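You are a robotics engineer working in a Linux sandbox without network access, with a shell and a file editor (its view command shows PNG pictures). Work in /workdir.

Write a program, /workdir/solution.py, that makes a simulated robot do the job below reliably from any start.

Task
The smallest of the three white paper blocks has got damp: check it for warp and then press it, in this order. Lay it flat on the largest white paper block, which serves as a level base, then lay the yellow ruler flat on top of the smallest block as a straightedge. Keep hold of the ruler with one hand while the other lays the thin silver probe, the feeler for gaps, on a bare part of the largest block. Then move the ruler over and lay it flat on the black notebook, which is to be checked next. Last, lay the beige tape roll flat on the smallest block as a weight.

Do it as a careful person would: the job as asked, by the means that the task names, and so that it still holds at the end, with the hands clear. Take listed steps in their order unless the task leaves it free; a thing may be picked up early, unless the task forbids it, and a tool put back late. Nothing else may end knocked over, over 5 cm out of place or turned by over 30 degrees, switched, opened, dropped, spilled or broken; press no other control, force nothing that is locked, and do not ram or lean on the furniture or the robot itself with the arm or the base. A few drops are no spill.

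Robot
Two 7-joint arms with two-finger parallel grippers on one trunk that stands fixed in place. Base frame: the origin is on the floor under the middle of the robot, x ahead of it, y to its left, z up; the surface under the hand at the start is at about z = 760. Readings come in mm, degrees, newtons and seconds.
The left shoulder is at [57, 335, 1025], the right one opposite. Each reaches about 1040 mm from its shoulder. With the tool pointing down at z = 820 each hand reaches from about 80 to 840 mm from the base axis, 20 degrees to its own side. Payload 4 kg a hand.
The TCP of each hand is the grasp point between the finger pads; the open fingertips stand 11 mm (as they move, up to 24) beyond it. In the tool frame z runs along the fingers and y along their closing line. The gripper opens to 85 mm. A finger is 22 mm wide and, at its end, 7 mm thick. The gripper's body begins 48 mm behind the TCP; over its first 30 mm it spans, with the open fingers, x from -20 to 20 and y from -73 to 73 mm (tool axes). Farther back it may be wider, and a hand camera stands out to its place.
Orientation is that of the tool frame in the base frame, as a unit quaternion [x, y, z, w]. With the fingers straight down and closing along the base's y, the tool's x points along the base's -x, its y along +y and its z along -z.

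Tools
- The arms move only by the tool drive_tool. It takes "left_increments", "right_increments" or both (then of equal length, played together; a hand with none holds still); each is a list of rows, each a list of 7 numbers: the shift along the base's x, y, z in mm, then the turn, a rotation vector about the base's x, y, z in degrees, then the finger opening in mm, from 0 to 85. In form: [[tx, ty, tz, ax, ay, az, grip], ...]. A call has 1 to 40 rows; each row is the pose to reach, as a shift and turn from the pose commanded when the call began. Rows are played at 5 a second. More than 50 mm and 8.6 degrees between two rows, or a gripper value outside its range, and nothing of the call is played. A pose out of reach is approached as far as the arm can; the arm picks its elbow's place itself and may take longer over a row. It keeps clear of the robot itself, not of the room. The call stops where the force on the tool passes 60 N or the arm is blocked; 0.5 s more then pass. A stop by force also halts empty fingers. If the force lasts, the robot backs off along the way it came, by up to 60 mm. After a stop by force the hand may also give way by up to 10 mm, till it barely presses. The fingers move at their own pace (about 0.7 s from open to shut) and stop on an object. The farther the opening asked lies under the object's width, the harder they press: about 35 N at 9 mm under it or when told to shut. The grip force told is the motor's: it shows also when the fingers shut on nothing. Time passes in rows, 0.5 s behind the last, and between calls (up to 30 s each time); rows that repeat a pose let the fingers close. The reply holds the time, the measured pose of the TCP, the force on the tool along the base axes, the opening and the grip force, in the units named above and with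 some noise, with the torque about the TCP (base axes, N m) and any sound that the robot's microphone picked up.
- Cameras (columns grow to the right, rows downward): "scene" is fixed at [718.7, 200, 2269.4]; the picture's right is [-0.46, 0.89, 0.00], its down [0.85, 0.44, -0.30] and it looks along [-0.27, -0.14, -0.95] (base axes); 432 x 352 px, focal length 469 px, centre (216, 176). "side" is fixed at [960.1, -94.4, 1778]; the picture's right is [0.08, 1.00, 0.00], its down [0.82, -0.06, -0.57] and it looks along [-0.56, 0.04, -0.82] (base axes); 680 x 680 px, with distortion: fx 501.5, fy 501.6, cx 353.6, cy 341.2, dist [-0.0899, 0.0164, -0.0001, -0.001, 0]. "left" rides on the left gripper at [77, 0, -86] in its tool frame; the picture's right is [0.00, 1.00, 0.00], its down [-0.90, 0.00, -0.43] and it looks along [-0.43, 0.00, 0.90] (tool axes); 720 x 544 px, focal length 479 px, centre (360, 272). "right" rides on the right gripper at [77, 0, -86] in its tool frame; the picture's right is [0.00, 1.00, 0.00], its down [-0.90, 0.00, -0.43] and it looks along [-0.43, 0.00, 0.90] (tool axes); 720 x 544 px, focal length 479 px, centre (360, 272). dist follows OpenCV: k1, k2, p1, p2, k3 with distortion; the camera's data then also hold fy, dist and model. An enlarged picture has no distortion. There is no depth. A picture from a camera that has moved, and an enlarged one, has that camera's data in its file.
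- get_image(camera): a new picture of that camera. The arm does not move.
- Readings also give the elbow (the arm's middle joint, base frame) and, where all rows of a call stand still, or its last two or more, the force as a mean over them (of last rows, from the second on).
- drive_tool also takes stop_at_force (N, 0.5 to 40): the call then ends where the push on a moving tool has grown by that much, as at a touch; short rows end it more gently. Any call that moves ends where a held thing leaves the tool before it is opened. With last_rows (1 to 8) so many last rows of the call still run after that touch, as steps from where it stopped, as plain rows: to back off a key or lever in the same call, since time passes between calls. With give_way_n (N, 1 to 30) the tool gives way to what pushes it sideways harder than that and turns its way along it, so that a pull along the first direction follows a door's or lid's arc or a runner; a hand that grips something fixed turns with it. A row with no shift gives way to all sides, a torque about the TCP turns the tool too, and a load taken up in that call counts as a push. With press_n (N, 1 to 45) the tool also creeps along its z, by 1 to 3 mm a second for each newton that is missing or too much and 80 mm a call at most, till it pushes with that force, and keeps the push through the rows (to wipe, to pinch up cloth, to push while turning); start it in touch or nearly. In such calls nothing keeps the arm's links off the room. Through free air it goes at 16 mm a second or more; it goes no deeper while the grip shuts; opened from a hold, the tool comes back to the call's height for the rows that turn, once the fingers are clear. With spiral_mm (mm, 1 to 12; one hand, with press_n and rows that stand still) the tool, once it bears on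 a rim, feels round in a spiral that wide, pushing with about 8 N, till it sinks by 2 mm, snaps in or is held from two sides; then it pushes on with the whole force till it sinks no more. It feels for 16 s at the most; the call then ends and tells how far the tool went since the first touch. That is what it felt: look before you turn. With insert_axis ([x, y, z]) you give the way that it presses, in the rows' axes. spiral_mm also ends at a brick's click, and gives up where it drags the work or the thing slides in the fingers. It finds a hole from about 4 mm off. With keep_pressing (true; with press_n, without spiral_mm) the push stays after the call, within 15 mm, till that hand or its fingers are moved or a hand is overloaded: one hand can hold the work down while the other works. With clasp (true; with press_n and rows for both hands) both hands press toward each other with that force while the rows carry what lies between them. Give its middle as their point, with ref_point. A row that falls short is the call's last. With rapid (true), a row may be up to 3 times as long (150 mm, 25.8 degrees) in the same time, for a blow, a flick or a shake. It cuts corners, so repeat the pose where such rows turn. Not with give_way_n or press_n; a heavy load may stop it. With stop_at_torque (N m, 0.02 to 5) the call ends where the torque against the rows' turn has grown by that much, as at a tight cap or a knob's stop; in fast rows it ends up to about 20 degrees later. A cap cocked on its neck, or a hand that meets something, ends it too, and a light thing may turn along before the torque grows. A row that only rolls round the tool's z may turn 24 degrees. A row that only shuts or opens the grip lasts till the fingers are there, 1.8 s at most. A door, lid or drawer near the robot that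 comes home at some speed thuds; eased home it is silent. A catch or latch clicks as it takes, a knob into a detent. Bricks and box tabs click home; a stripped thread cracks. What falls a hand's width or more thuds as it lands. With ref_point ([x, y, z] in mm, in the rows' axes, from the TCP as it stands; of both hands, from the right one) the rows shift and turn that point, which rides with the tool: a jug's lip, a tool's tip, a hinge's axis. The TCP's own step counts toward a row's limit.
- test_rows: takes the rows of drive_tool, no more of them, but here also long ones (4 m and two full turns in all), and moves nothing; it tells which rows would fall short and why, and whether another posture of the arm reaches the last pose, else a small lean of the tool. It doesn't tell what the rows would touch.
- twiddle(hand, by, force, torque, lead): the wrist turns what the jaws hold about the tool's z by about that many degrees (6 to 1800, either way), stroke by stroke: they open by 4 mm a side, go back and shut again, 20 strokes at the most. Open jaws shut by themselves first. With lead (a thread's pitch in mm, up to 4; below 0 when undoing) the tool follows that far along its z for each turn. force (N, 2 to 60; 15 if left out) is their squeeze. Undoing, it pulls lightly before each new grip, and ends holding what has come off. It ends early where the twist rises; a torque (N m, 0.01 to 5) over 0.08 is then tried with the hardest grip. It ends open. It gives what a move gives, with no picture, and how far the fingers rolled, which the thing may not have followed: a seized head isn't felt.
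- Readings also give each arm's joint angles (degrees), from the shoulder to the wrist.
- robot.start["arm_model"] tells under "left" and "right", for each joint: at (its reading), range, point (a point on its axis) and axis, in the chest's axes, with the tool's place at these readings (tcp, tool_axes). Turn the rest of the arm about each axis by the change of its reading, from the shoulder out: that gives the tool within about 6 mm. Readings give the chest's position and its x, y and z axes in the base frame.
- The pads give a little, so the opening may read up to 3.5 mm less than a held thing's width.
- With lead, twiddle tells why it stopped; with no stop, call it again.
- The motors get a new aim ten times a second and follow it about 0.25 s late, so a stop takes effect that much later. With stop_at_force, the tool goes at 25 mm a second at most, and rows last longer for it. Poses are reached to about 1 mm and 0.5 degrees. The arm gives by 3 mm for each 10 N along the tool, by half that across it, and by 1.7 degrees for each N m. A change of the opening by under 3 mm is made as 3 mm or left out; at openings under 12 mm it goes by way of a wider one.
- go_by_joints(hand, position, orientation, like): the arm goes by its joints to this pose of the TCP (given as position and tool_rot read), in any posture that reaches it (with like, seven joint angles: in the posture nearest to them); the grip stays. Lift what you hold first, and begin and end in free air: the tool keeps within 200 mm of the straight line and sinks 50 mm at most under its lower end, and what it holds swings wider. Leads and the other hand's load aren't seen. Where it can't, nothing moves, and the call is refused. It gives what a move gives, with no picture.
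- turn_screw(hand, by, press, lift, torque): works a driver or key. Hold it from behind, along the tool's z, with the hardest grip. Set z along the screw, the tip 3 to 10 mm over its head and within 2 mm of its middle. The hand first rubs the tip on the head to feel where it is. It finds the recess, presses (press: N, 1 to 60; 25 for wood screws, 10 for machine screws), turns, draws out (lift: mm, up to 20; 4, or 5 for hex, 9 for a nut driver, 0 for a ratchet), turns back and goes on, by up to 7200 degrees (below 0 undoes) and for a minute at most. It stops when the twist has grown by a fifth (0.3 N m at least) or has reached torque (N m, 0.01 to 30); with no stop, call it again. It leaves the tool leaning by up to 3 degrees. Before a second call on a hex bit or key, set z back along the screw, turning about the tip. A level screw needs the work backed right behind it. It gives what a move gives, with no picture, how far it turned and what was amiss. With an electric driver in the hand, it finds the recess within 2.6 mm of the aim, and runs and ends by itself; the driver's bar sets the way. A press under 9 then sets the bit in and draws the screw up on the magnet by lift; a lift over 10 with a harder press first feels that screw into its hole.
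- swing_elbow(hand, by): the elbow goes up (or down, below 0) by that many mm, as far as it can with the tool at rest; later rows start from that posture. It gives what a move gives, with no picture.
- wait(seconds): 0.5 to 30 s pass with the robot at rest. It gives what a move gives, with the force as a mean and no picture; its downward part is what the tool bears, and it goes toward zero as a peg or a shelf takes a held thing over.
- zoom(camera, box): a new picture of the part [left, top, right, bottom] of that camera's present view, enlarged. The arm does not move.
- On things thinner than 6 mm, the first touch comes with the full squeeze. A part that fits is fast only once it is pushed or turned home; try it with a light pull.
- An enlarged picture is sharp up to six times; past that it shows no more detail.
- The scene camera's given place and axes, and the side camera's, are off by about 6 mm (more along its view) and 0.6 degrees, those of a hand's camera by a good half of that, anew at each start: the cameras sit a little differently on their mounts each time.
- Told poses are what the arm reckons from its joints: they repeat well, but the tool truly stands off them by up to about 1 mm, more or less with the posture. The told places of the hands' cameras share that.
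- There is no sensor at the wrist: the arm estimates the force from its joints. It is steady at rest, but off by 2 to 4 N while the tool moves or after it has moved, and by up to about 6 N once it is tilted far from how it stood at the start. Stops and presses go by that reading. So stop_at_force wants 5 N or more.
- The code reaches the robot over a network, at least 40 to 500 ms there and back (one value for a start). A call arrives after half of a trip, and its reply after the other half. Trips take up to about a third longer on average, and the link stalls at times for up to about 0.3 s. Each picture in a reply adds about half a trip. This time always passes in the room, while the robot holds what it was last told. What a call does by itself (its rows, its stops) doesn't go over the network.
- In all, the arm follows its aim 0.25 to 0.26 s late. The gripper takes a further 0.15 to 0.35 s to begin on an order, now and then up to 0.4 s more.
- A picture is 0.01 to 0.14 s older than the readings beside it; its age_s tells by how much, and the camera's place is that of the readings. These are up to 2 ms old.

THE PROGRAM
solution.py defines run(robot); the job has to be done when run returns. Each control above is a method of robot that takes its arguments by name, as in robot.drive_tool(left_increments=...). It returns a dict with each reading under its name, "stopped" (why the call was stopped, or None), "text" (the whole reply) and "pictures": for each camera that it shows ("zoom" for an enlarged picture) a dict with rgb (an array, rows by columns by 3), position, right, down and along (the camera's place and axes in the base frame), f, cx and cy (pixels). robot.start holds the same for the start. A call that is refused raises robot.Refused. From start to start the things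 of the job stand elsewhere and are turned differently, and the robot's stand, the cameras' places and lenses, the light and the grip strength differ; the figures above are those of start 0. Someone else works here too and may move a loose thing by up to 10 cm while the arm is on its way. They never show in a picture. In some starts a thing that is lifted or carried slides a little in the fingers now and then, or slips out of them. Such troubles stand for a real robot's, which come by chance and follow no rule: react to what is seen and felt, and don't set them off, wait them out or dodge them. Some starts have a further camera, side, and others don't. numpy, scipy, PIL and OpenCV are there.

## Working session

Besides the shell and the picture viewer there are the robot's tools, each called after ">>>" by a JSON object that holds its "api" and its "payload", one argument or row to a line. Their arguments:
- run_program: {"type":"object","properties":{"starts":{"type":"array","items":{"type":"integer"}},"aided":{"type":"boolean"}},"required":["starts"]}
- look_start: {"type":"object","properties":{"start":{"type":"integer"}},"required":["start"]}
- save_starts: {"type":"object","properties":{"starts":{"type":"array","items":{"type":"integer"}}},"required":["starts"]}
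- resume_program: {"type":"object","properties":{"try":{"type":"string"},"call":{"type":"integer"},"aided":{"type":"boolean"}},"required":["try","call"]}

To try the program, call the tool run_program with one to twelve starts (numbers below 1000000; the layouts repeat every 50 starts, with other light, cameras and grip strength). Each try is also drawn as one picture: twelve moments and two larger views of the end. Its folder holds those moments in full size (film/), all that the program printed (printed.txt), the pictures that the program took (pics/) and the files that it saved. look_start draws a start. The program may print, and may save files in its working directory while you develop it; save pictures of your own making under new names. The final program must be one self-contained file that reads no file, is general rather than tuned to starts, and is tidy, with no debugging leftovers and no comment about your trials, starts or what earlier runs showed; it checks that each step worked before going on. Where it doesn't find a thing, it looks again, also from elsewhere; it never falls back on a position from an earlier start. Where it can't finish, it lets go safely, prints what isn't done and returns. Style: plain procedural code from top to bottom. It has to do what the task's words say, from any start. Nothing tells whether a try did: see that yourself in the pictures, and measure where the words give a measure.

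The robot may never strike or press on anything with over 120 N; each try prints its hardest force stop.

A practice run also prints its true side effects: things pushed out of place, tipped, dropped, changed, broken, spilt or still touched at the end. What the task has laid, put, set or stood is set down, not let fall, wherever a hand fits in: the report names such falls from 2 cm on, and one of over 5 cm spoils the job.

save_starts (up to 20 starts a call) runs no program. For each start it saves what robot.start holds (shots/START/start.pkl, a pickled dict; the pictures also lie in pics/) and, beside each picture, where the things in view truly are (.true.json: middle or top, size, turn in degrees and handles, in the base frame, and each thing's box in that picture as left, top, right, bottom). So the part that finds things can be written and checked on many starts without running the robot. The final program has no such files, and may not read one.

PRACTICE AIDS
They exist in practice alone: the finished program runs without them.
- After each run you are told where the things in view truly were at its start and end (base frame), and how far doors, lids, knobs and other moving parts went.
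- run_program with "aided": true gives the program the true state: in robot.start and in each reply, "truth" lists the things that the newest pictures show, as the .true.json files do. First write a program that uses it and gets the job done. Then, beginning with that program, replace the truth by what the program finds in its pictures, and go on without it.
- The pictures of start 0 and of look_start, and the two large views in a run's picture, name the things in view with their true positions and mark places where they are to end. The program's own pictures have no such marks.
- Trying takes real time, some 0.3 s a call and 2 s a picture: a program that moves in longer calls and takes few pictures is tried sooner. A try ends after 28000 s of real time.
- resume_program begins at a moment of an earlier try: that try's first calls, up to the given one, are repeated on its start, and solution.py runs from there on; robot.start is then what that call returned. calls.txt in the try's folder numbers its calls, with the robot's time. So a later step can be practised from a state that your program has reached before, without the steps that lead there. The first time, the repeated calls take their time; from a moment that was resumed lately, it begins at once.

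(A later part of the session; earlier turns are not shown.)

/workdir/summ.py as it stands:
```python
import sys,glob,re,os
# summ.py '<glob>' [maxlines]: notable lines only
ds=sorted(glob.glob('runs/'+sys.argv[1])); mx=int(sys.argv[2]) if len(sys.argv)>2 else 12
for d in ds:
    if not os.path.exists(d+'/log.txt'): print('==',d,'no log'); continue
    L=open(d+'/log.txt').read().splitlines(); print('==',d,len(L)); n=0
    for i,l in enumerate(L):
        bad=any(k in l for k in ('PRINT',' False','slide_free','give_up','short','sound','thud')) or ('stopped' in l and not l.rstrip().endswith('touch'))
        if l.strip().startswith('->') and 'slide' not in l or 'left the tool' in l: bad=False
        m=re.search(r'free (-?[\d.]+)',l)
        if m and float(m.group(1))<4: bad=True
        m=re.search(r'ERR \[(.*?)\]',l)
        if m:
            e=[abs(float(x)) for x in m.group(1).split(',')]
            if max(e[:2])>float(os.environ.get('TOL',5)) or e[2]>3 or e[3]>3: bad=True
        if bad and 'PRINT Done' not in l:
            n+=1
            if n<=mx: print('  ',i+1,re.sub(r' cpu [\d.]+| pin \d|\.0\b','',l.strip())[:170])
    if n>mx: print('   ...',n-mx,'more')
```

```bash
cd /workdir; ls; ls runs 2>/dev/null | tail -20; wc -l src/*; timeout 100 python3 summ.py '015_*' 60
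```

```text
__pycache__
base.py
build.sh
buildx.sh
common.py
dev.py
dist.py
old
pics
q.py
runs
shots
slide.py
solution.py
src
start0
summ.py
t_bundle.py
t_cal.py
t_cal2.py
t_cand.py
t_conf.py
t_dbg.py
t_one.py
t_pick.py
t_pp.py
t_pp2.py
t_side.py
t_survey.py
v
vv.py
013_start3
013_start53
014_start51
014_start54
014_start57
014_start58
014_start59
014_start60
014_start61
014_start62
014_start63
014_start64
015_start59
015_start65
015_start66
015_start67
015_start68
015_start69
015_start70
015_start71
  305 src/a_head.py
  143 src/b_sight.py
  263 src/c_find.py
   87 src/d_look.py
  478 src/e_job.py
   12 src/h_inject.py
   78 src/h_log.py
   16 src/h_truth.py
  185 src/old_c_find.txt
   33 src/x_exp.py
 1600 total
== runs/015_start59 55
   16 recognise large block False None ERR None seen 0.81 agree 0.74 worst 0.55 at [755, 455, 3, 760]
   25 recognise large block False None ERR None seen 0.70 agree 0.74 worst 0.56 at [629, 449, 3, 760]
   28 recognise large block False None ERR None seen 0.76 agree 0.59 worst 0.30 at [718, 414, 93, 760]
   29 recognise large block False None ERR None seen 1.00 agree 0.58 worst 0.00 at [626, 449, 3, 760]
   32 recognise large block False None ERR None seen 0.69 agree 0.71 worst 0.00 at [629, 449, 3, 760]
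   33 recognise large block False None ERR None seen 1.00 agree 0.63 worst 0.00 at [628, 449, 3, 760]
   36 recognise large block False None ERR None seen 0.51 agree 0.93 worst 0.81 at [630, 449, 3, 760]
   37 recognise large block False None ERR None seen 1.00 agree 0.69 worst 0.00 at [629, 449, 3, 760]
   51 recognise large block False None ERR None seen 0.70 agree 0.85 worst 0.56 at [756, 456, 3, 760]
   52 PRINT Stopped: the large block is not to be found. Not done: lay the small block on the large one; hold the ruler on it and lay the probe; lay the ruler on the notebook; 
   53 give_up
== runs/015_start65 302
   68 confirm probe False [508.4, -130.4, 270.4, 760] ERR [93.5, -20.8, 13.4, 0.6] seen 0.32 agree 0.00 worst 0.00 at [508, -130, 270, 760]
   106 PRINT The ruler is not in the left hand.
   127 PRINT INJECT ('ruler', 'small block') [-17. -30.]
   132 confirm small block False [448.4, 120, -189.9, 770] ERR [-17.6, -32, -2.9, 0] seen 0.26 agree 0.24 worst 0.13 at [448, 119, -194, 770]
   137 recognise small block False [448.4, 120, -189.9, 770] ERR [-17.6, -32, -2.9, 0] seen 0.13 agree 0.91 worst 0.91 at [448, 152, -190, 770]
   174 PRINT INJECT ('ruler', 'notebook') [ 17. -37.]
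   181 confirm notebook False [384.4, 356.2, 83.5, 760] ERR [15.4, -38.8, 0.5, 0] seen 0.27 agree 0.00 worst 0.00 at [384, 356, 83, 760]
   186 recognise notebook False [384.4, 356.2, 83.5, 760] ERR [15.4, -38.8, 0.5, 0] seen 0.00 agree 0.00 worst 1.00 at [509, 391, 86, 760]
   190 recognise notebook False [384.4, 356.2, 83.5, 760] ERR [15.4, -38.8, 0.5, 0] seen 0.23 agree 1.00 worst 1.00 at [366, 394, 83, 760]
   194 recognise notebook False [384.4, 356.2, 83.5, 760] ERR [15.4, -38.8, 0.5, 0] seen 0.26 agree 1.00 worst 1.00 at [366, 393, 83, 760]
   241 PRINT INJECT ('tape', 'small block') [ -8. -56.]
   248 confirm small block True [458.8, 100.5, -192.5, 770] ERR [-7.2, -50.5, -5.5, 0] seen 0.10 agree 0.68 worst 0.57 at [459, 100, -192, 770]
   254 confirm small block True [460.4, 109.1, -190.4, 770] ERR [-5.6, -41.9, -3.4, 0] seen 0.11 agree 0.63 worst 0.50 at [460, 109, -190, 770]
   261 confirm small block False [460.4, 109.1, -190.4, 770] ERR [-5.6, -41.9, -3.4, 0] seen 0.64 agree 0.47 worst 0.00 at [462, 118, -188, 770]
   291 confirm small block True [466.6, 157.4, 172.3, 770] ERR [0.6, 5.4, -0.7, 0] seen 0.14 agree 1.00 worst 1.00 at [467, 157, 172, 770]
== runs/015_start66 209
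   119 PRINT INJECT ('ruler', 'notebook') [-76.  38.]
   125 PRINT The ruler is not in the left hand.
   131 recognise ruler True [370, 541.1, 87.2, 772.5] ERR [7, 133.1, 0.2, -0.1] seen 0.80 agree 0.64 worst 0.00 at [370, 541, 87, 772]
   136 confirm ruler True [367.7, 541.1, 89.2, 772.5] ERR [4.7, 133.1, 2.2, -0.1] seen 0.54 agree 0.64 worst 0.46 at [368, 541, 89, 772]
   140 confirm ruler True [368.2, 541.1, 88.1, 772.5] ERR [5.2, 133.1, 1.1, -0.1] seen 0.15 agree 1.00 worst 1.00 at [368, 541, 88, 772]
   150 confirm notebook False [345.2, 445, 99, 760] ERR [-77.8, 35, -1, 0] seen 0.26 agree 0.00 worst 0.00 at [345, 445, 99, 760]
   155 recognise notebook True [417.1, 408.4, 100.1, 760] ERR [-5.9, -1.6, 0.1, 0] seen 0.20 agree 0.85 worst 0.51 at [417, 408, 100, 760]
   165 confirm notebook False [418.7, 408.6, 100.2, 760] ERR [-4.3, -1.4, 0.2, 0] seen 0.12 agree 0.76 worst 0.21 at [417, 408, 100, 760]
   172 recognise notebook False [418.7, 408.6, 100.2, 760] ERR [-4.3, -1.4, 0.2, 0] seen 0.06 agree 1.00 worst 1.00 at [408, 406, 100, 760]
   176 recognise notebook False [418.7, 408.6, 100.2, 760] ERR [-4.3, -1.4, 0.2, 0] seen 0.12 agree 1.00 worst 1.00 at [423, 408, 100, 760]
   180 recognise notebook False [418.7, 408.6, 100.2, 760] ERR [-4.3, -1.4, 0.2, 0] seen 0.12 agree 1.00 worst 1.00 at [423, 408, 100, 760]
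   184 recognise notebook False [418.7, 408.6, 100.2, 760] ERR [-4.3, -1.4, 0.2, 0] seen 0.22 agree 1.00 worst 1.00 at [423, 409, 100, 760]
   188 recognise notebook False [418.7, 408.6, 100.2, 760] ERR [-4.3, -1.4, 0.2, 0] seen 0.27 agree 1.00 worst 1.00 at [423, 409, 100, 760]
   192 recognise notebook False [418.7, 408.6, 100.2, 760] ERR [-4.3, -1.4, 0.2, 0] seen 0.27 agree 1.00 worst 1.00 at [423, 409, 100, 760]
   196 recognise notebook False [418.7, 408.6, 100.2, 760] ERR [-4.3, -1.4, 0.2, 0] seen 0.00 agree 0.00 worst 1.00 at [419, 411, 100, 760]
   197 recognise notebook False [418.7, 408.6, 100.2, 760] ERR [-4.3, -1.4, 0.2, 0] seen 0.27 agree 1.00 worst 1.00 at [420, 408, 100, 760]
   200 PRINT Stopped: the notebook is not to be found. Not done: lay the ruler on the notebook; lay the tape on the small block.
   201 give_up
== runs/015_start67 244
   123 PRINT INJECT ('ruler', 'notebook') [-89. -13.]
   130 confirm notebook False [353.7, 355.4, 92.5, 760] ERR [-86.3, -14.6, 2.5, 0] seen 0.30 agree 0.00 worst 0.00 at [354, 355, 92, 760]
   135 recognise notebook False [353.7, 355.4, 92.5, 760] ERR [-86.3, -14.6, 2.5, 0] seen 0.06 agree 1.00 worst 1.00 at [469, 368, 90, 760]
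   139 recognise notebook True [449, 368, 89.9, 760] ERR [9, -2, -0.1, 0] seen 0.23 agree 0.92 worst 0.88 at [449, 368, 90, 760]
   143 confirm notebook True [445.2, 368, 89.9, 760] ERR [5.2, -2, -0.1, 0] seen 0.30 agree 0.87 worst 0.79 at [445, 368, 90, 760]
   186 PRINT The tape is not in the right hand.
   202 confirm tape False [480.6, -235.5, 0, 760] ERR [45.6, -43.5, 0, 0.4] seen 0.24 agree 0.09 worst 0.00 at [479, -234, 0, 760]
== runs/015_start68 604
   34 PRINT A hand met something beside the small block.
   43 slide_free right small block
   44 25 t50.4 slide_free |r [403.9, -357.5, 849] y0 F[1.1, 0.7, 1.6] g0 j140
   49 29 t58.4 slide_free |r [411.7, -344.6, 793.7] y0 F[-1.1, -3.2, 6.1] g0 j130
   51 30 t59.7 slide_free |r [411.7, -344, 847.2] y0 F[0.2, 0.1, 0.9] g0 j137
   52 -> slide_free True
   100 confirm probe False [499.1, -298.3, 117.1, 760] ERR [2.2, -2.7, 0.1, -0.4] seen 0.39 agree 0.82 worst 0.00 at [499, -298, 117, 760]
   115 confirm probe False [499, -298, 117, 760] ERR [2, -2.4, -0, -0.4] seen 0.43 agree 0.83 worst 0.00 at [498, -299, 116, 760]
   157 PRINT The ruler is not in the left hand.
   215 PRINT INJECT ('ruler', 'notebook') [ 34. -63.]
   222 confirm notebook False [427.3, 457.4, 85.2, 760] ERR [30.3, -63.6, -2.8, 0] seen 0.31 agree 0.00 worst 0.00 at [427, 457, 85, 760]
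   227 recognise notebook False [427.3, 457.4, 85.2, 760] ERR [30.3, -63.6, -2.8, 0] seen 0.08 agree 0.50 worst 0.50 at [415, 586, 88, 760]
   231 recognise notebook False [427.3, 457.4, 85.2, 760] ERR [30.3, -63.6, -2.8, 0] seen 0.25 agree 1.00 worst 1.00 at [392, 480, 88, 760]
   238 PRINT The ruler is not in the left hand.
   257 PRINT The ruler is not in the left hand.
   294 confirm notebook True [391.6, 521.2, 88.1, 760] ERR [-5.4, 0.2, 0.1, 0] seen 0.85 agree 0.96 worst 0.91 at [392, 521, 88, 760]
   320 PRINT INJECT ('tape', 'small block') [-15. -41.]
   327 confirm small block False [390.9, 48.9, 83.4, 770] ERR [-15.1, -40.1, 3.4, 0] seen 0.05 agree 0.00 worst 0.00 at [391, 49, 83, 770]
   332 recognise small block False [390.9, 48.9, 83.4, 770] ERR [-15.1, -40.1, 3.4, 0] seen 0.26 agree 0.55 worst 0.00 at [368, -64, 92, 770]
   336 recognise small block True [377.8, 38.2, 83.4, 770] ERR [-28.2, -50.8, 3.4, 0] seen 0.34 agree 0.81 worst 0.73 at [378, 38, 83, 770]
   340 confirm small block False [377.8, 38.2, 83.4, 770] ERR [-28.2, -50.8, 3.4, 0] seen 0.06 agree 0.00 worst 0.00 at [378, 38, 83, 770]
   345 recognise small block False [377.8, 38.2, 83.4, 770] ERR [-28.2, -50.8, 3.4, 0] seen 0.23 agree 0.57 worst 0.00 at [367, -63, 90, 770]
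   349 recognise small block True [360, 18.3, 78.4, 770] ERR [-46, -70.7, -1.6, 0] seen 0.32 agree 0.82 worst 0.82 at [360, 18, 78, 770]
   353 confirm small block False [360, 18.3, 78.4, 770] ERR [-46, -70.7, -1.6, 0] seen 0.00 agree 0.00 worst 1.00 at [360, 18, 78, 770]
   358 recognise small block False [360, 18.3, 78.4, 770] ERR [-46, -70.7, -1.6, 0] seen 0.31 agree 0.63 worst 0.00 at [354, -103, 90, 770]
   362 recognise small block False [360, 18.3, 78.4, 770] ERR [-46, -70.7, -1.6, 0] seen 0.17 agree 0.95 worst 0.95 at [380, 36, 86, 770]
   366 recognise small block False [360, 18.3, 78.4, 770] ERR [-46, -70.7, -1.6, 0] seen 0.51 agree 0.60 worst 0.38 at [382, 35, 86, 770]
   370 recognise small block False [360, 18.3, 78.4, 770] ERR [-46, -70.7, -1.6, 0] seen 0.51 agree 0.60 worst 0.38 at [382, 35, 86, 770]
   374 recognise small block False [360, 18.3, 78.4, 770] ERR [-46, -70.7, -1.6, 0] seen 0.51 agree 0.60 worst 0.38 at [382, 35, 86, 770]
   378 recognise small block False [360, 18.3, 78.4, 770] ERR [-46, -70.7, -1.6, 0] seen 0.51 agree 0.60 worst 0.38 at [382, 35, 86, 770]
   392 PRINT The tape did not come to rest on the small block.
   397 recognise small block True [334.6, 39.3, 79.4, 770] ERR [-71.4, -49.7, -0.6, 0] seen 0.24 agree 0.78 worst 0.71 at [335, 39, 79, 770]
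   401 confirm small block False [334.6, 39.3, 79.4, 770] ERR [-71.4, -49.7, -0.6, 0] seen 0.00 agree 0.00 worst 1.00 at [336, 39, 81, 770]
   406 recognise small block False [334.6, 39.3, 79.4, 770] ERR [-71.4, -49.7, -0.6, 0] seen 0.21 agree 0.76 worst 1.00 at [349, -83, 90, 770]
   411 recognise small block True [349.2, -56.2, 89.6, 770] ERR [-74.8, -207.2, 1.6, 0] seen 0.21 agree 0.78 worst 0.82 at [349, -56, 90, 770]
   415 confirm small block False [349.2, -56.2, 89.6, 770] ERR [-74.8, -207.2, 1.6, 0] seen 0.01 agree 0.00 worst 1.00 at [349, -56, 90, 770]
   420 PRINT The tape is not in the right hand.
   426 recognise tape True [356.4, -103.7, 0, 780] ERR [-1.6, -2.7, 0, 11.4] seen 1.00 agree 0.73 worst 0.25 at [356, -104, 0, 780]
   431 confirm tape True [354.7, -104.9, 0, 780] ERR [-3.3, -3.9, 0, 11.4] seen 0.62 agree 0.67 worst 0.35 at [355, -105, 0, 780]
   435 confirm tape True [351.3, -105.3, 0, 780] ERR [-6.7, -4.3, 0, 11.4] seen 0.18 agree 0.93 worst 0.90 at [351, -105, 0, 780]
   448 confirm small block False [349.2, -56.2, 89.6, 770] ERR [-74.8, -207.2, 1.6, 0] seen 0.00 agree 0.00 worst 1.00 at [349, -55, 89, 770]
   453 recognise small block False [349.2, -56.2, 89.6, 770] ERR [-74.8, -207.2, 1.6, 0] seen 0.30 agree 0.80 worst 0.00 at [352, -156, 90, 760]
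   457 recognise small block False [349.2, -56.2, 89.6, 770] ERR [-74.8, -207.2, 1.6, 0] seen 0.35 agree 0.59 worst 0.00 at [352, -156, 90, 760]
   461 recognise small block False [349.2, -56.2, 89.6, 770] ERR [-74.8, -207.2, 1.6, 0] seen 0.29 agree 0.77 worst 0.00 at [352, -149, 90, 770]
   465 recognise small block False [349.2, -56.2, 89.6, 770] ERR [-74.8, -207.2, 1.6, 0] seen 0.29 agree 0.77 worst 0.00 at [352, -149, 90, 770]
   469 recognise small block False [349.2, -56.2, 89.6, 770] ERR [-74.8, -207.2, 1.6, 0] seen 0.29 agree 0.77 worst 0.00 at [352, -149, 90, 770]
   473 recognise small block False [349.2, -56.2, 89.6, 770] ERR [-74.8, -207.2, 1.6, 0] seen 0.29 agree 0.77 worst 0.00 at [352, -149, 90, 770]
   477 recognise small block False [349.2, -56.2, 89.6, 770] ERR [-74.8, -207.2, 1.6, 0] seen 0.69 agree 0.50 worst 0.00 at [353, -154, 90, 760]
   478 recognise small block True [433.8, 17.6, 178.8, 770] ERR [9.8, -133.4, -89.2, 0] seen 0.38 agree 0.71 worst 0.40 at [434, 18, 179, 770]
   484 confirm small block False [433.8, 17.6, 178.8, 770] ERR [9.8, -133.4, -89.2, 0] seen 0.22 agree 0.50 worst 0.39 at [435, 17, 176, 770]
   489 recognise small block False [433.8, 17.6, 178.8, 770] ERR [9.8, -133.4, -89.2, 0] seen 0.11 agree 0.82 worst 0.72 at [363, 22, 160, 770]
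   493 recognise small block True [387.8, 18, 165.6, 770] ERR [-36.2, -133, 77.6, 0] seen 0.30 agree 0.70 worst 0.61 at [388, 18, 166, 770]
   497 confirm small block False [387.8, 18, 165.6, 770] ERR [-36.2, -133, 77.6, 0] seen 0.09 agree 0.31 worst 0.22 at [388, 19, 162, 770]
   502 recognise small block False [387.8, 18, 165.6, 770] ERR [-36.2, -133, 77.6, 0] seen 0.22 agree 0.52 worst 0.00 at [391, -90, 180, 770]
   506 recognise small block False [387.8, 18, 165.6, 770] ERR [-36.2, -133, 77.6, 0] seen 0.18 agree 0.89 worst 0.54 at [449, -1, 158, 770]
   510 recognise small block False [387.8, 18, 165.6, 770] ERR [-36.2, -133, 77.6, 0] seen 0.40 agree 0.69 worst 0.38 at [394, 23, 156, 770]
   514 recognise small block False [387.8, 18, 165.6, 770] ERR [-36.2, -133, 77.6, 0] seen 0.35 agree 0.75 worst 0.44 at [390, 25, 156, 770]
   518 recognise small block False [387.8, 18, 165.6, 770] ERR [-36.2, -133, 77.6, 0] seen 0.35 agree 0.75 worst 0.44 at [390, 25, 156, 770]
   522 recognise small block False [387.8, 18, 165.6, 770] ERR [-36.2, -133, 77.6, 0] seen 0.39 agree 0.72 worst 0.39 at [394, 23, 156, 770]
   526 recognise small block False [387.8, 18, 165.6, 770] ERR [-36.2, -133, 77.6, 0] seen 0.30 agree 1.00 worst 1.00 at [401, 129, 178, 770]
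   ... 8 more
== runs/015_start69 275
   122 PRINT INJECT ('ruler', 'notebook') [  1. -37.]
   129 confirm notebook False [472.8, 421.5, 175.5, 760] ERR [0.8, -33.5, -2.5, 0] seen 0.38 agree 0.06 worst 0.00 at [472, 422, 179, 760]
   134 recognise notebook False [472.8, 421.5, 175.5, 760] ERR [0.8, -33.5, -2.5, 0] seen 0.06 agree 1.00 worst 1.00 at [471, 429, 178, 760]
   180 PRINT INJECT ('tape', 'small block') [-41.  15.]
   187 confirm small block False [470.9, -8.9, -177.8, 770] ERR [-39.1, 15.1, 0.2, 0] seen 0.21 agree 0.51 worst 0.59 at [476, -9, -176, 770]
   192 recognise small block False [470.9, -8.9, -177.8, 770] ERR [-39.1, 15.1, 0.2, 0] seen 0.10 agree 0.83 worst 0.90 at [386, -45, -181, 770]
   196 recognise small block True [418.6, -27.8, -177, 770] ERR [-91.4, -3.8, 1, 0] seen 0.28 agree 0.91 worst 0.89 at [419, -28, -177, 770]
   200 confirm small block False [418.6, -27.8, -177, 770] ERR [-91.4, -3.8, 1, 0] seen 0.03 agree 0.34 worst 1.00 at [419, -27, -173, 770]
   205 recognise small block False [418.6, -27.8, -177, 770] ERR [-91.4, -3.8, 1, 0] seen 0.24 agree 0.62 worst 0.00 at [429, -151, -180, 770]
   209 recognise small block False [418.6, -27.8, -177, 770] ERR [-91.4, -3.8, 1, 0] seen 0.37 agree 0.68 worst 0.00 at [429, -150, -180, 770]
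   213 recognise small block True [452.3, 13.7, -176.1, 770] ERR [-57.7, 37.7, 1.9, 0] seen 0.30 agree 0.89 worst 0.76 at [452, 14, -176, 770]
   217 confirm small block True [452.3, 8.3, -174.3, 770] ERR [-57.7, 32.3, 3.7, 0] seen 0.19 agree 0.98 worst 0.98 at [452, 8, -174, 770]
   223 confirm small block True [452, 8.3, -174.2, 770] ERR [-59, 32.3, 3.8, 0] seen 0.17 agree 0.96 worst 0.96 at [452, 8, -174, 770]
   231 confirm small block False [452, 8.3, -174.2, 770] ERR [-59, 32.3, 3.8, 0] seen 0.42 agree 0.66 worst 0.00 at [450, 6, -176, 770]
== runs/015_start70 203
   79 grip ruler mid [24.  0.] turn 0 open 46 free 3
   87 PRINT The fingers met something beside the ruler.
   94 grip ruler mid [24.  0.] turn 0 open 46 free 3
   102 PRINT The fingers met something beside the ruler.
   109 grip ruler mid [24.  0.] turn 0 open 46 free 2
   117 PRINT The fingers met something beside the ruler.
   124 grip ruler mid [24.  0.] turn 0 open 46 free 2
   132 PRINT The fingers met something beside the ruler.
   139 grip ruler mid [24.  0.] turn 0 open 46 free 2
   147 PRINT The fingers met something beside the ruler.
   154 grip ruler mid [24.  0.] turn 0 open 46 free 2
   162 PRINT The fingers met something beside the ruler.
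   169 grip ruler mid [24.  0.] turn 0 open 46 free 2
   177 PRINT The fingers met something beside the ruler.
   184 grip ruler mid [24.  0.] turn 0 open 46 free 2
   192 PRINT The fingers met something beside the ruler.
   195 PRINT Stopped: the ruler could not be picked up. Not done: hold the ruler on it and lay the probe; lay the ruler on the notebook; lay the tape on the small block.
   196 give_up
== runs/015_start71 255
   22 grip small block mid [0. 0.] turn 0 open None free 3
   90 PRINT INJECT ('ruler', 'small block') [ -6. -40.]
   95 confirm small block False [471.7, 44.2, 90.8, 770] ERR [-4.3, -41.8, 1.8, 0] seen 0.41 agree 0.60 worst 0.25 at [474, 40, 89, 770]
   100 recognise small block True [475.3, 105.6, 89.2, 770] ERR [-0.7, 19.6, 0.2, 0] seen 0.22 agree 0.90 worst 0.80 at [475, 106, 89, 770]
   104 confirm small block True [474.8, 97.6, 89.2, 770] ERR [-1.2, 11.6, 0.2, 0] seen 0.29 agree 0.77 worst 0.51 at [475, 98, 89, 770]
   110 confirm small block True [474.8, 96.7, 89.3, 770] ERR [-1.2, 10.7, 0.3, 0] seen 0.28 agree 0.79 worst 0.43 at [475, 97, 89, 770]
   132 PRINT INJECT ('ruler', 'notebook') [14. 53.]
   139 confirm notebook True [451.6, 401.9, 75.6, 760] ERR [10.6, 53.9, -0.4, 0] seen 0.28 agree 1.00 worst 1.00 at [452, 402, 76, 760]
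   145 confirm notebook True [451.7, 401.8, 75.6, 760] ERR [10.7, 53.8, -0.4, 0] seen 0.13 agree 1.00 worst 1.00 at [452, 402, 76, 760]
   152 confirm notebook False [451.7, 401.8, 75.6, 760] ERR [10.7, 53.8, -0.4, 0] seen 0.86 agree 0.52 worst 0.00 at [451, 402, 76, 760]
   163 confirm small block True [477.3, 96.6, 89.4, 770] ERR [1.3, 11.6, 0.4, 0] seen 0.79 agree 0.78 worst 0.28 at [477, 97, 89, 770]
   182 PRINT INJECT ('tape', 'small block') [ 11. -57.]
   187 confirm small block False [488.4, 40.1, 87.2, 770] ERR [12.4, -44.9, -1.8, 0] seen 0.05 agree 0.00 worst 0.00 at [488, 40, 87, 770]
   192 recognise small block False [488.4, 40.1, 87.2, 770] ERR [12.4, -44.9, -1.8, 0] seen 0.13 agree 1.00 worst 1.00 at [415, 25, 91, 770]
   196 recognise small block True [475.6, 32.7, 88.5, 770] ERR [-0.4, -52.3, -0.5, 0] seen 0.31 agree 0.85 worst 0.72 at [476, 33, 89, 770]
   200 confirm small block True [475.9, 32.7, 89.2, 770] ERR [-0.1, -52.3, 0.2, 0] seen 0.06 agree 0.83 worst 1.00 at [476, 33, 89, 770]
   205 confirm small block True [476.1, 32.7, 89.2, 770] ERR [0.1, -52.3, 0.2, 0] seen 0.03 agree 1.00 worst 1.00 at [476, 33, 89, 770]
   212 confirm small block False [476.1, 32.7, 89.2, 770] ERR [0.1, -52.3, 0.2, 0] seen 0.49 agree 0.52 worst 0.00 at [478, 27, 90, 770]
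```

```bash
cd /workdir; cat src/a_head.py src/b_sight.py
```

```text
"""Check the small paper block for warp, then press it under the tape roll.

Lengths are in mm and angles in degrees, in the base frame. A thing's place is
[x, y, heading of its long side, height of its underside]. A hand's pose is
(TCP position, yaw, lean): yaw is the way its camera faces, and lean tips the
tool about that direction.
"""
from types import SimpleNamespace

import cv2
import numpy as np
from scipy.optimize import least_squares
from scipy.spatial.transform import Rotation

TABLE = 760.0
SIDE = {"left": 1, "right": -1}
SHOULDER = {"left": np.array([57.0, 335.0, 1025.0]), "right": np.array([57.0, -335.0, 1025.0])}
ARM_SPAN = (245.0, 725.0)    # shoulder to wrist, nearly folded and nearly stretched
ARM_POSTURE = [-10.0, 25.0, -45.0, 85.0, 20.0, 80.0, 140.0]      # elbow up and out, wrist unwound
HAND_LENGTH = 309.0      # wrist to TCP
OPEN = 85.0

# Length, width and height. The probe's are those of its handle.
SIZE = {
    "large block": (260.0, 180.0, 10.0),
    "small block": (150.0, 105.0, 10.0),
    "notebook": (210.0, 152.0, 12.5),
    "ruler": (312.0, 34.0, 3.0),
    "probe": (96.0, 6.5, 6.5),
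    "tape": (112.0, 112.0, 25.0),
}
NEEDLE = 44.0            # the probe's thin end, ahead of its handle
TAPE_WALL = 18.0
FLAT = ("large block", "notebook", "small block")
RESTS_ON = {"large block": (), "notebook": (), "small block": FLAT[:2], "tape": FLAT,
            "ruler": (*FLAT, "tape"), "probe": (*FLAT, "tape")}
SLACK = {"notebook": 4.0, "tape": 2.5, "probe": 2.3, "ruler": 2.5}      # how far a ragged or raised rim may stray
STRAY = 130.0            # how far from its last place a thing is sought at first
CAMERA_PLAY = 2.0        # how far one view may be off against the others

HOVER = TABLE + 65.0     # fingertip height for the last look at a thing
CARRY = TABLE + 36.0     # fingertip height with a load: just over all that lies about
CLASP_CARRY = CARRY - 4.0
LOOKOUT = 430.0          # camera height over the table for a wide view
CLASP_LEAN = 15.0
CLASP_FORCE = 22.0
TRIES = 8

MAP_BOX = (150.0, 850.0, -780.0, 860.0)      # x from, x to, y from, y to


# ---------------------------------------------------------------- geometry

def heading(angle):
    return np.array([np.cos(np.radians(angle)), np.sin(np.radians(angle))])


def bearing(vector):
    return np.degrees(np.arctan2(vector[1], vector[0]))


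def wrap(angle, period=360.0):
    return (angle + period / 2) % period - period / 2


def to_base(place, points):
    """Points given along and across a thing, as base x and y."""
    return place[:2] + np.asarray(points) @ np.array([heading(place[2]), heading(place[2] + 90)])


def to_thing(place, points):
    return (np.asarray(points) - place[:2]) @ np.array([heading(place[2]), heading(place[2] + 90)]).T


def at_height(points, z):
    points = np.asarray(points, float)
    return np.concatenate([points, np.broadcast_to(z, points.shape[:-1])[..., None]], axis=-1)


def patch(u_from, u_to, v_from, v_to, step=4.0):
    """Points that cover a rectangle, its rim included."""
    u = np.linspace(u_from, u_to, int(abs(u_to - u_from) / step) + 2)
    v = np.linspace(v_from, v_to, int(abs(v_to - v_from) / step) + 2)
    return np.stack(np.meshgrid(u, v), axis=-1).reshape(-1, 2)


def footprint(name, grow=0.0):
    """The corners of a thing's outer outline, in its own axes."""
    u, v = SIZE[name][0] / 2 + grow, SIZE[name][1] / 2 + grow
    if name == "tape":
        return u * heading(np.arange(0, 360, 10)).T
    ahead = u + (NEEDLE if name == "probe" else 0.0)
    return np.array([[-u, -v], [ahead, -v], [ahead, v], [-u, v]])


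def solid(name, place, grow=0.0):
    """The corners of a thing's body in the base frame."""
    corners = to_base(place, footprint(name, grow))
    return np.vstack([at_height(corners, place[3]), at_height(corners, place[3] + SIZE[name][2])])


def depth_in(job, points, name):
    """How far each point lies inside a thing's outline; under zero it is outside."""
    length, width, _ = SIZE[name]
    u, v = np.abs(to_thing(job.places[name], points)).T
    return length / 2 - np.hypot(u, v) if name == "tape" else np.minimum(length / 2 - u, width / 2 - v)


def top_of(job, name):
    return job.places[name][3] + SIZE[name][2]


def support_under(job, name, place):
    """The height of the table, or of the highest thing that this one overlaps and can lie on."""
    length, width, _ = SIZE[name]
    points = to_base(place, patch(-length / 2, length / 2, -width / 2, width / 2, step=10.0))
    if name == "tape":
        points = to_base(place, footprint(name))
    return max([TABLE] + [top_of(job, other) for other in RESTS_ON[name] if other in job.places
                          and other not in job.held.values() and depth_in(job, points, other).max() > 6.0])


def tip_length(gap):
    """How far the fingertips stand beyond the TCP at this opening."""
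    return np.interp(gap, [0, 12, 25, 40, 55, 70, 85], [23.9, 24.2, 23.8, 22.3, 19.9, 16.2, 10.8])


def grip_width(name):
    return TAPE_WALL if name == "tape" else SIZE[name][1]


def attitude(yaw, lean=0.0):
    return Rotation.from_euler("ZXY", [yaw, lean, 180.0], degrees=True)


def easy_yaw(hand, point, yaw, period=180.0):
    """The least turned yaw of this direction that keeps the wrist off its end stop."""
    limit = bearing(point[:2] - SHOULDER[hand][:2]) - 20.0 * SIDE[hand]
    return limit + SIDE[hand] * ((SIDE[hand] * (yaw - limit)) % period)


def in_reach(hand, pose):
    wrist = pose[0] - attitude(pose[1], pose[2]).apply([0.0, 0.0, HAND_LENGTH])
    return ARM_SPAN[0] < np.linalg.norm(wrist - SHOULDER[hand]) < ARM_SPAN[1]


# ------------------------------------------------------------------ motion

def position(job, hand):
    return np.array(job.now[hand + "_position"], float)


def rotation(job, hand):
    return Rotation.from_quat(job.now[hand + "_tool_rot"])


def gap(job, hand):
    return job.now[hand + "_finger_gap"]


def fingertips(job, hand):
    return position(job, hand) + rotation(job, hand).apply([0.0, 0.0, tip_length(gap(job, hand))])


def tip_height(job, hand):
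    return fingertips(job, hand)[2]


def take_load(job, hand, name):
    """Note how a thing sits in the hand, so that its place can follow the hand."""
    place, tips = job.places[name], fingertips(job, hand)
    frame = np.array([*tips[:2], job.yaw[hand]])
    job.held[hand], job.leniency[name] = name, 0
    job.seat[hand] = np.array([*to_thing(frame, place[:2]), wrap(place[2] - frame[2]), place[3] - tips[2]])


def drop_load(job, hand):
    """Note that the load has left the hand and lies on what is under it."""
    name, job.held[hand] = job.held[hand], None
    job.places[name][3] = support_under(job, name, job.places[name])


def drive(job, rows, **options):
    """Play rows, and keep up with each wrist's whole turns and each load's place."""
    increments = {hand + "_increments": np.round(hand_rows, 3).tolist() for hand, hand_rows in rows.items()}
    job.now = job.robot.drive_tool(**increments, **options)
    for hand in rows:
        job.yaw[hand] += wrap(bearing(rotation(job, hand).apply([-1.0, 0.0, 0.0])) - job.yaw[hand])
        if job.held[hand]:
            tips, seat = fingertips(job, hand), job.seat[hand]
            middle = to_base(np.array([*tips[:2], job.yaw[hand]]), seat[:2])
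            job.places[job.held[hand]] = np.array([*middle, job.yaw[hand] + seat[2], tips[2] + seat[3]])
    return job.now["stopped"]


def row_to(job, hand, point, yaw, lean):
    turn = (attitude(yaw, lean) * rotation(job, hand).inv()).as_rotvec(degrees=True)
    return [*(point - position(job, hand)), *turn, job.grip[hand]]


def lean_of(job, hand):
    upright = Rotation.from_euler("z", -job.yaw[hand], degrees=True) * rotation(job, hand)
    return bearing(upright.apply([0.0, 1.0, 0.0])[1:])


def move(job, goals, step=45.0, **options):
    """Take each hand straight to its pose. False if one was stopped or fell short."""
    starts = {hand: np.array([*position(job, hand), job.yaw[hand], lean_of(job, hand)]) for hand in goals}
    ways = {hand: np.array([*point, yaw, lean]) - starts[hand] for hand, (point, yaw, lean) in goals.items()}
    count = max(max(1.0, np.linalg.norm(way[:3]) / step, np.linalg.norm(way[3:]) / 7.0) for way in ways.values())
    shares = np.linspace(0.0, 1.0, int(np.ceil(count)) + 1)[1:]
    for part in np.array_split(shares, int(np.ceil(len(shares) / 22))):
        poses = {hand: starts[hand] + np.outer(part, ways[hand]) for hand in goals}
        rows = {hand: [row_to(job, hand, pose[:3], pose[3], pose[4]) for pose in poses[hand]] for hand in goals}
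        if drive(job, rows, **options):
            return False
        for hand in goals:
            if np.linalg.norm(position(job, hand) - poses[hand][-1, :3]) > 4.0 or abs(job.yaw[hand] - poses[hand][-1, 3]) > 1.5:
                return False
    return True


def at_level(job, hand, z):
    """The hand's present pose with its fingertips at this height."""
    return position(job, hand) + [0.0, 0.0, z - tip_height(job, hand)], job.yaw[hand], lean_of(job, hand)


def unwind(job, hand):
    """Bring an empty hand's arm into its usual posture, high over its own side of the desk."""
    point, yaw = np.array([450.0, 330.0 * SIDE[hand], TABLE + 300.0]), 20.0 * SIDE[hand]
    move(job, {hand: at_level(job, hand, max(tip_height(job, hand), TABLE + 160.0))})
    job.now = job.robot.go_by_joints(hand=hand, position=point.tolist(),
                                     orientation=attitude(yaw).as_quat().tolist(), like=ARM_POSTURE)
    job.yaw[hand] = yaw


def travel(job, goals):
    """Move through free air, rising first from among the things on the table. False if it did not get there."""
    loads = [job.held[hand] for hand in goals]
    for _ in range(2):
        low = {hand: at_level(job, hand, CARRY) for hand in goals if tip_height(job, hand) < CARRY - 4.0}
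        if (not low or move(job, low, step=12.0)) and move(job, goals, step=25.0 if any(loads) else 45.0):
            return True
        if [holds(job, hand) for hand in goals] != loads:
            break
        for hand in goals:
            if not job.held[hand] and not -150.0 < job.now[hand + "_joint angles"][6] < 173.0:
                unwind(job, hand)
    return False


def set_grip(job, hand, opening):
    job.grip[hand] = opening
    drive(job, {hand: [[0, 0, 0, 0, 0, 0, opening]] * 2})


def touch_down(job, hand, surface):
    """Lower the hand till it is felt to bear on something. Returns the fingertips' height."""
    goal = {hand: at_level(job, hand, TABLE - 6.0)}
    load, stopped_at = job.held[hand], np.inf
    while not move(job, goal, step=3.0, stop_at_force=6.0) and holds(job, hand) == load:
        height = tip_height(job, hand)
        if height < surface + 1.5 or height > stopped_at - 1.0:
            break
        stopped_at = height
    return tip_height(job, hand)


def clasp_holds(job):
    """Whether both hands press, and stand the small block's span apart."""
    apart = position(job, "left") - position(job, "right")
    forces = np.array(job.now["left_contact_force"]) - job.now["right_contact_force"]
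    return forces @ apart / np.linalg.norm(apart) > 10.0 and 10.0 < np.linalg.norm(apart) - job.clasp_span < 30.0


def holds(job, hand):
    """The name of what the hand still holds, if anything; fingers that have lost their load close up."""
    name = job.held[hand]
    if name and not (clasp_holds(job) if name == "small block" else abs(gap(job, hand) - grip_width(name)) < 4.0):
        print(f"The {name} is not in the {hand} hand.")
        job.leniency[name] += 2
        drop_load(job, hand)
    return job.held[hand]


def let_go(job, hand, height=HOVER + 20.0):
    """Open a little where the load rests, and lift the fingers straight off it."""
    if job.held[hand]:
        drop_load(job, hand)
    set_grip(job, hand, min(OPEN, gap(job, hand) + 12.0))
    move(job, {hand: at_level(job, hand, height)}, step=15.0)


def park(job, hand):
    """Take a hand out to its own side: high when empty, low over a clear spot with a load."""
    spots = patch(380.0, 500.0, 400.0 * SIDE[hand], 520.0 * SIDE[hand], step=40.0)
    if holds(job, hand):
        room = room_around(job, job.held[hand], TABLE)
        spot = max(spots, key=lambda point: clearance(room, point[None]))
        travel(job, {hand: carry_pose(job, hand, spot, easy_yaw(hand, spot, job.yaw[hand]))})
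        return
    spot = spots.mean(axis=0)
    if SIDE[hand] * position(job, hand)[1] < 250.0 and tip_height(job, hand) < HOVER - 10.0:
        travel(job, {hand: (at_height((spot + position(job, hand)[:2]) / 2, HOVER + 20.0), job.yaw[hand], 0.0)})
    travel(job, {hand: (at_height(spot, TABLE + 220.0), 45.0 * SIDE[hand], 0.0)})


# ---------------------------------------------------------------- pictures

def camera_frame(view):
    """The camera's place and axes, after its measured mounting error."""
    turn = Rotation.from_rotvec(view.mount[3:], degrees=True).as_matrix()
    return view.origin + view.mount[:3] @ view.axes, turn.T @ view.axes


def project(view, points):
    origin, axes = camera_frame(view)
    seen = (np.asarray(points, float) - origin) @ axes.T
    return view.centre + view.focal * seen[..., :2] / np.maximum(seen[..., 2:], 1.0)


def unproject(view, pixels, z):
    """Base x and y of pixels that show points at height z."""
    origin, axes = camera_frame(view)
    rays = at_height((pixels - view.centre) / view.focal, 1.0) @ axes
    return origin[:2] + rays[:, :2] * ((z - origin[2]) / rays[:, 2])[:, None]


def cover(mask, view, points, value):
    """Fill the part of a picture that the body with these corners covers."""
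    pixels = np.clip(project(view, points), -5000, 5000).astype(np.int32)
    cv2.fillConvexPoly(mask, cv2.convexHull(pixels), value)


def box_corners(x, y, z):
    return np.stack(np.meshgrid(x, y, z), axis=-1).reshape(-1, 3).astype(float)


def hide_robot(job, view):
    """Mark the parts of a picture that fingers, loads and the other arm may cover."""
    for hand in SIDE:
        tcp, tool = position(job, hand), rotation(job, hand)
        inner, tip = gap(job, hand) / 2 - 5.0, tip_length(gap(job, hand))
        parts = []
        for side in (-1, 1):
            parts.append(box_corners([-17, 18], side * np.array([inner, inner + 25]), [tip - 50, tip + 2]))
            parts.append(box_corners([-20, 20], side * np.array([inner, 78]), [-60, tip - 42]))
        if job.held[hand] in ("ruler", "probe"):
            half = SIZE[job.held[hand]][1] / 2 + 5.0
            parts.append(box_corners([-170, 120], [-half, half], [tip - 6, tip]))
        if hand != view.hand:
            parts.append(box_corners([-55, 95], [-60, 60], [-HAND_LENGTH - 50, -60]))
        for part in parts:
            cover(view.clear, view, tcp + tool.apply(part), 0.0)
    for name in {"small block", "tape"} & set(job.held.values()):
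        cover(view.clear, view, solid(name, job.places[name], grow=5.0), 0.0)


def take_view(job, hand):
    picture = job.robot.get_image(camera=hand)["pictures"][hand]
    rgb = cv2.GaussianBlur(np.asarray(picture["rgb"], np.float32), (0, 0), 0.8)
    view = SimpleNamespace(
        hand=hand, rgb=rgb, clear=np.ones(rgb.shape[:2], np.float32), mount=job.mount[hand],
        origin=np.array(picture["position"], float), focal=picture["f"],
        axes=np.array([picture["right"], picture["down"], picture["along"]], float),
        centre=np.array([picture["cx"], picture["cy"]]) - 0.5, likeness={})
    hide_robot(job, view)
    return view


def sample(image, pixels):
    return cv2.remap(image, pixels.astype(np.float32), None, cv2.INTER_LINEAR)


def grid(box, cell):
    x, y = np.arange(box[0], box[1], cell), np.arange(box[2], box[3], cell)
    return np.stack(np.meshgrid(x, y, indexing="ij"), axis=-1)


def ramp(value, zero, one):
    return np.clip((value - zero) / (one - zero), 0.0, 1.0)


def matness(rgb):
    """How much each pixel looks like the teal desk mat, lit or in shadow."""
    red, green, blue = np.moveaxis(rgb, -1, 0)
    return ramp((np.minimum(green, blue * 1.3) - red) / (green + red + 12.0), 0.1, 0.22)


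# ------------------------------------------------------- the map of the desk

def map_cells(points):
    """Columns and rows of base points in the desk's map, which has a cell a millimetre."""
    return (np.asarray(points) - [MAP_BOX[0], MAP_BOX[2]])[..., ::-1]


def paint(cells, name, place, value, grow=0.0):
    corners = map_cells(to_base(place, footprint(name, grow)))
    cv2.fillConvexPoly(cells, np.round(corners).astype(np.int32), value)
    if name == "tape" and value:
        centre = np.round(map_cells(place[:2])).astype(int).tolist()
        cv2.circle(cells, centre, int(SIZE[name][0] / 2 - TAPE_WALL), 0, -1)


def bare_mat(job, views):
    """Which cells of the map the views show, past the job's things, and which of them as bare mat."""
    cells = at_height(grid(MAP_BOX, 1.0), TABLE + 2.0)
    shown, bare = np.zeros((2, *cells.shape[:2]), bool)
    for view in views:
        clear = view.clear.copy()
        for name, place in job.places.items():
            cover(clear, view, solid(name, place, grow=3.0), 0.0)
        pixels = project(view, cells)
        in_view = sample(clear, pixels) > 0.99
        shown |= in_view
        bare |= in_view & (sample(matness(view.rgb), pixels) > 0.5)
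    return shown, bare


def outline_desk(job, views):
    """Keep the extent of the mat: the flush rim and the floor beyond it are in no one's way."""
    bare = cv2.morphologyEx(bare_mat(job, views)[1].astype(np.uint8), cv2.MORPH_OPEN, np.ones((15, 15), np.uint8))
    if not bare.any():
        raise RuntimeError("the desk is not to be seen")
    mat = cv2.fillConvexPoly(np.zeros_like(bare), cv2.convexHull(cv2.findNonZero(bare)), 1)
    job.mat = cv2.erode(mat, np.ones((17, 17), np.uint8))


def update_map(job, views):
    """Note where the views show clutter: whatever is neither mat nor one of the job's things."""
    shown, bare = bare_mat(job, views)
    job.clutter[shown] = ~bare[shown]
    for name, place in job.places.items():
        paint(job.clutter, name, place, 0, grow=4.0 + 0.5 * SIZE[name][2])


def room_around(job, name, z):
    """Each map cell's distance from the nearest thing, the named one aside, that stands higher than z."""
    taken = cv2.morphologyEx(job.clutter & job.mat, cv2.MORPH_OPEN, np.ones((3, 3), np.uint8))
    for other, place in job.places.items():
        if other != name and other not in job.held.values() and top_of(job, other) > z + 1.0:
            paint(taken, other, place, 1)
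    return cv2.distanceTransform(1 - taken, cv2.DIST_L2, 5) - cv2.distanceTransform(taken, cv2.DIST_L2, 5)


def clearance(room, points):
    columns, rows = np.round(map_cells(points)).astype(int).T
    return room[np.clip(rows, 0, room.shape[0] - 1), np.clip(columns, 0, room.shape[1] - 1)].min()
```

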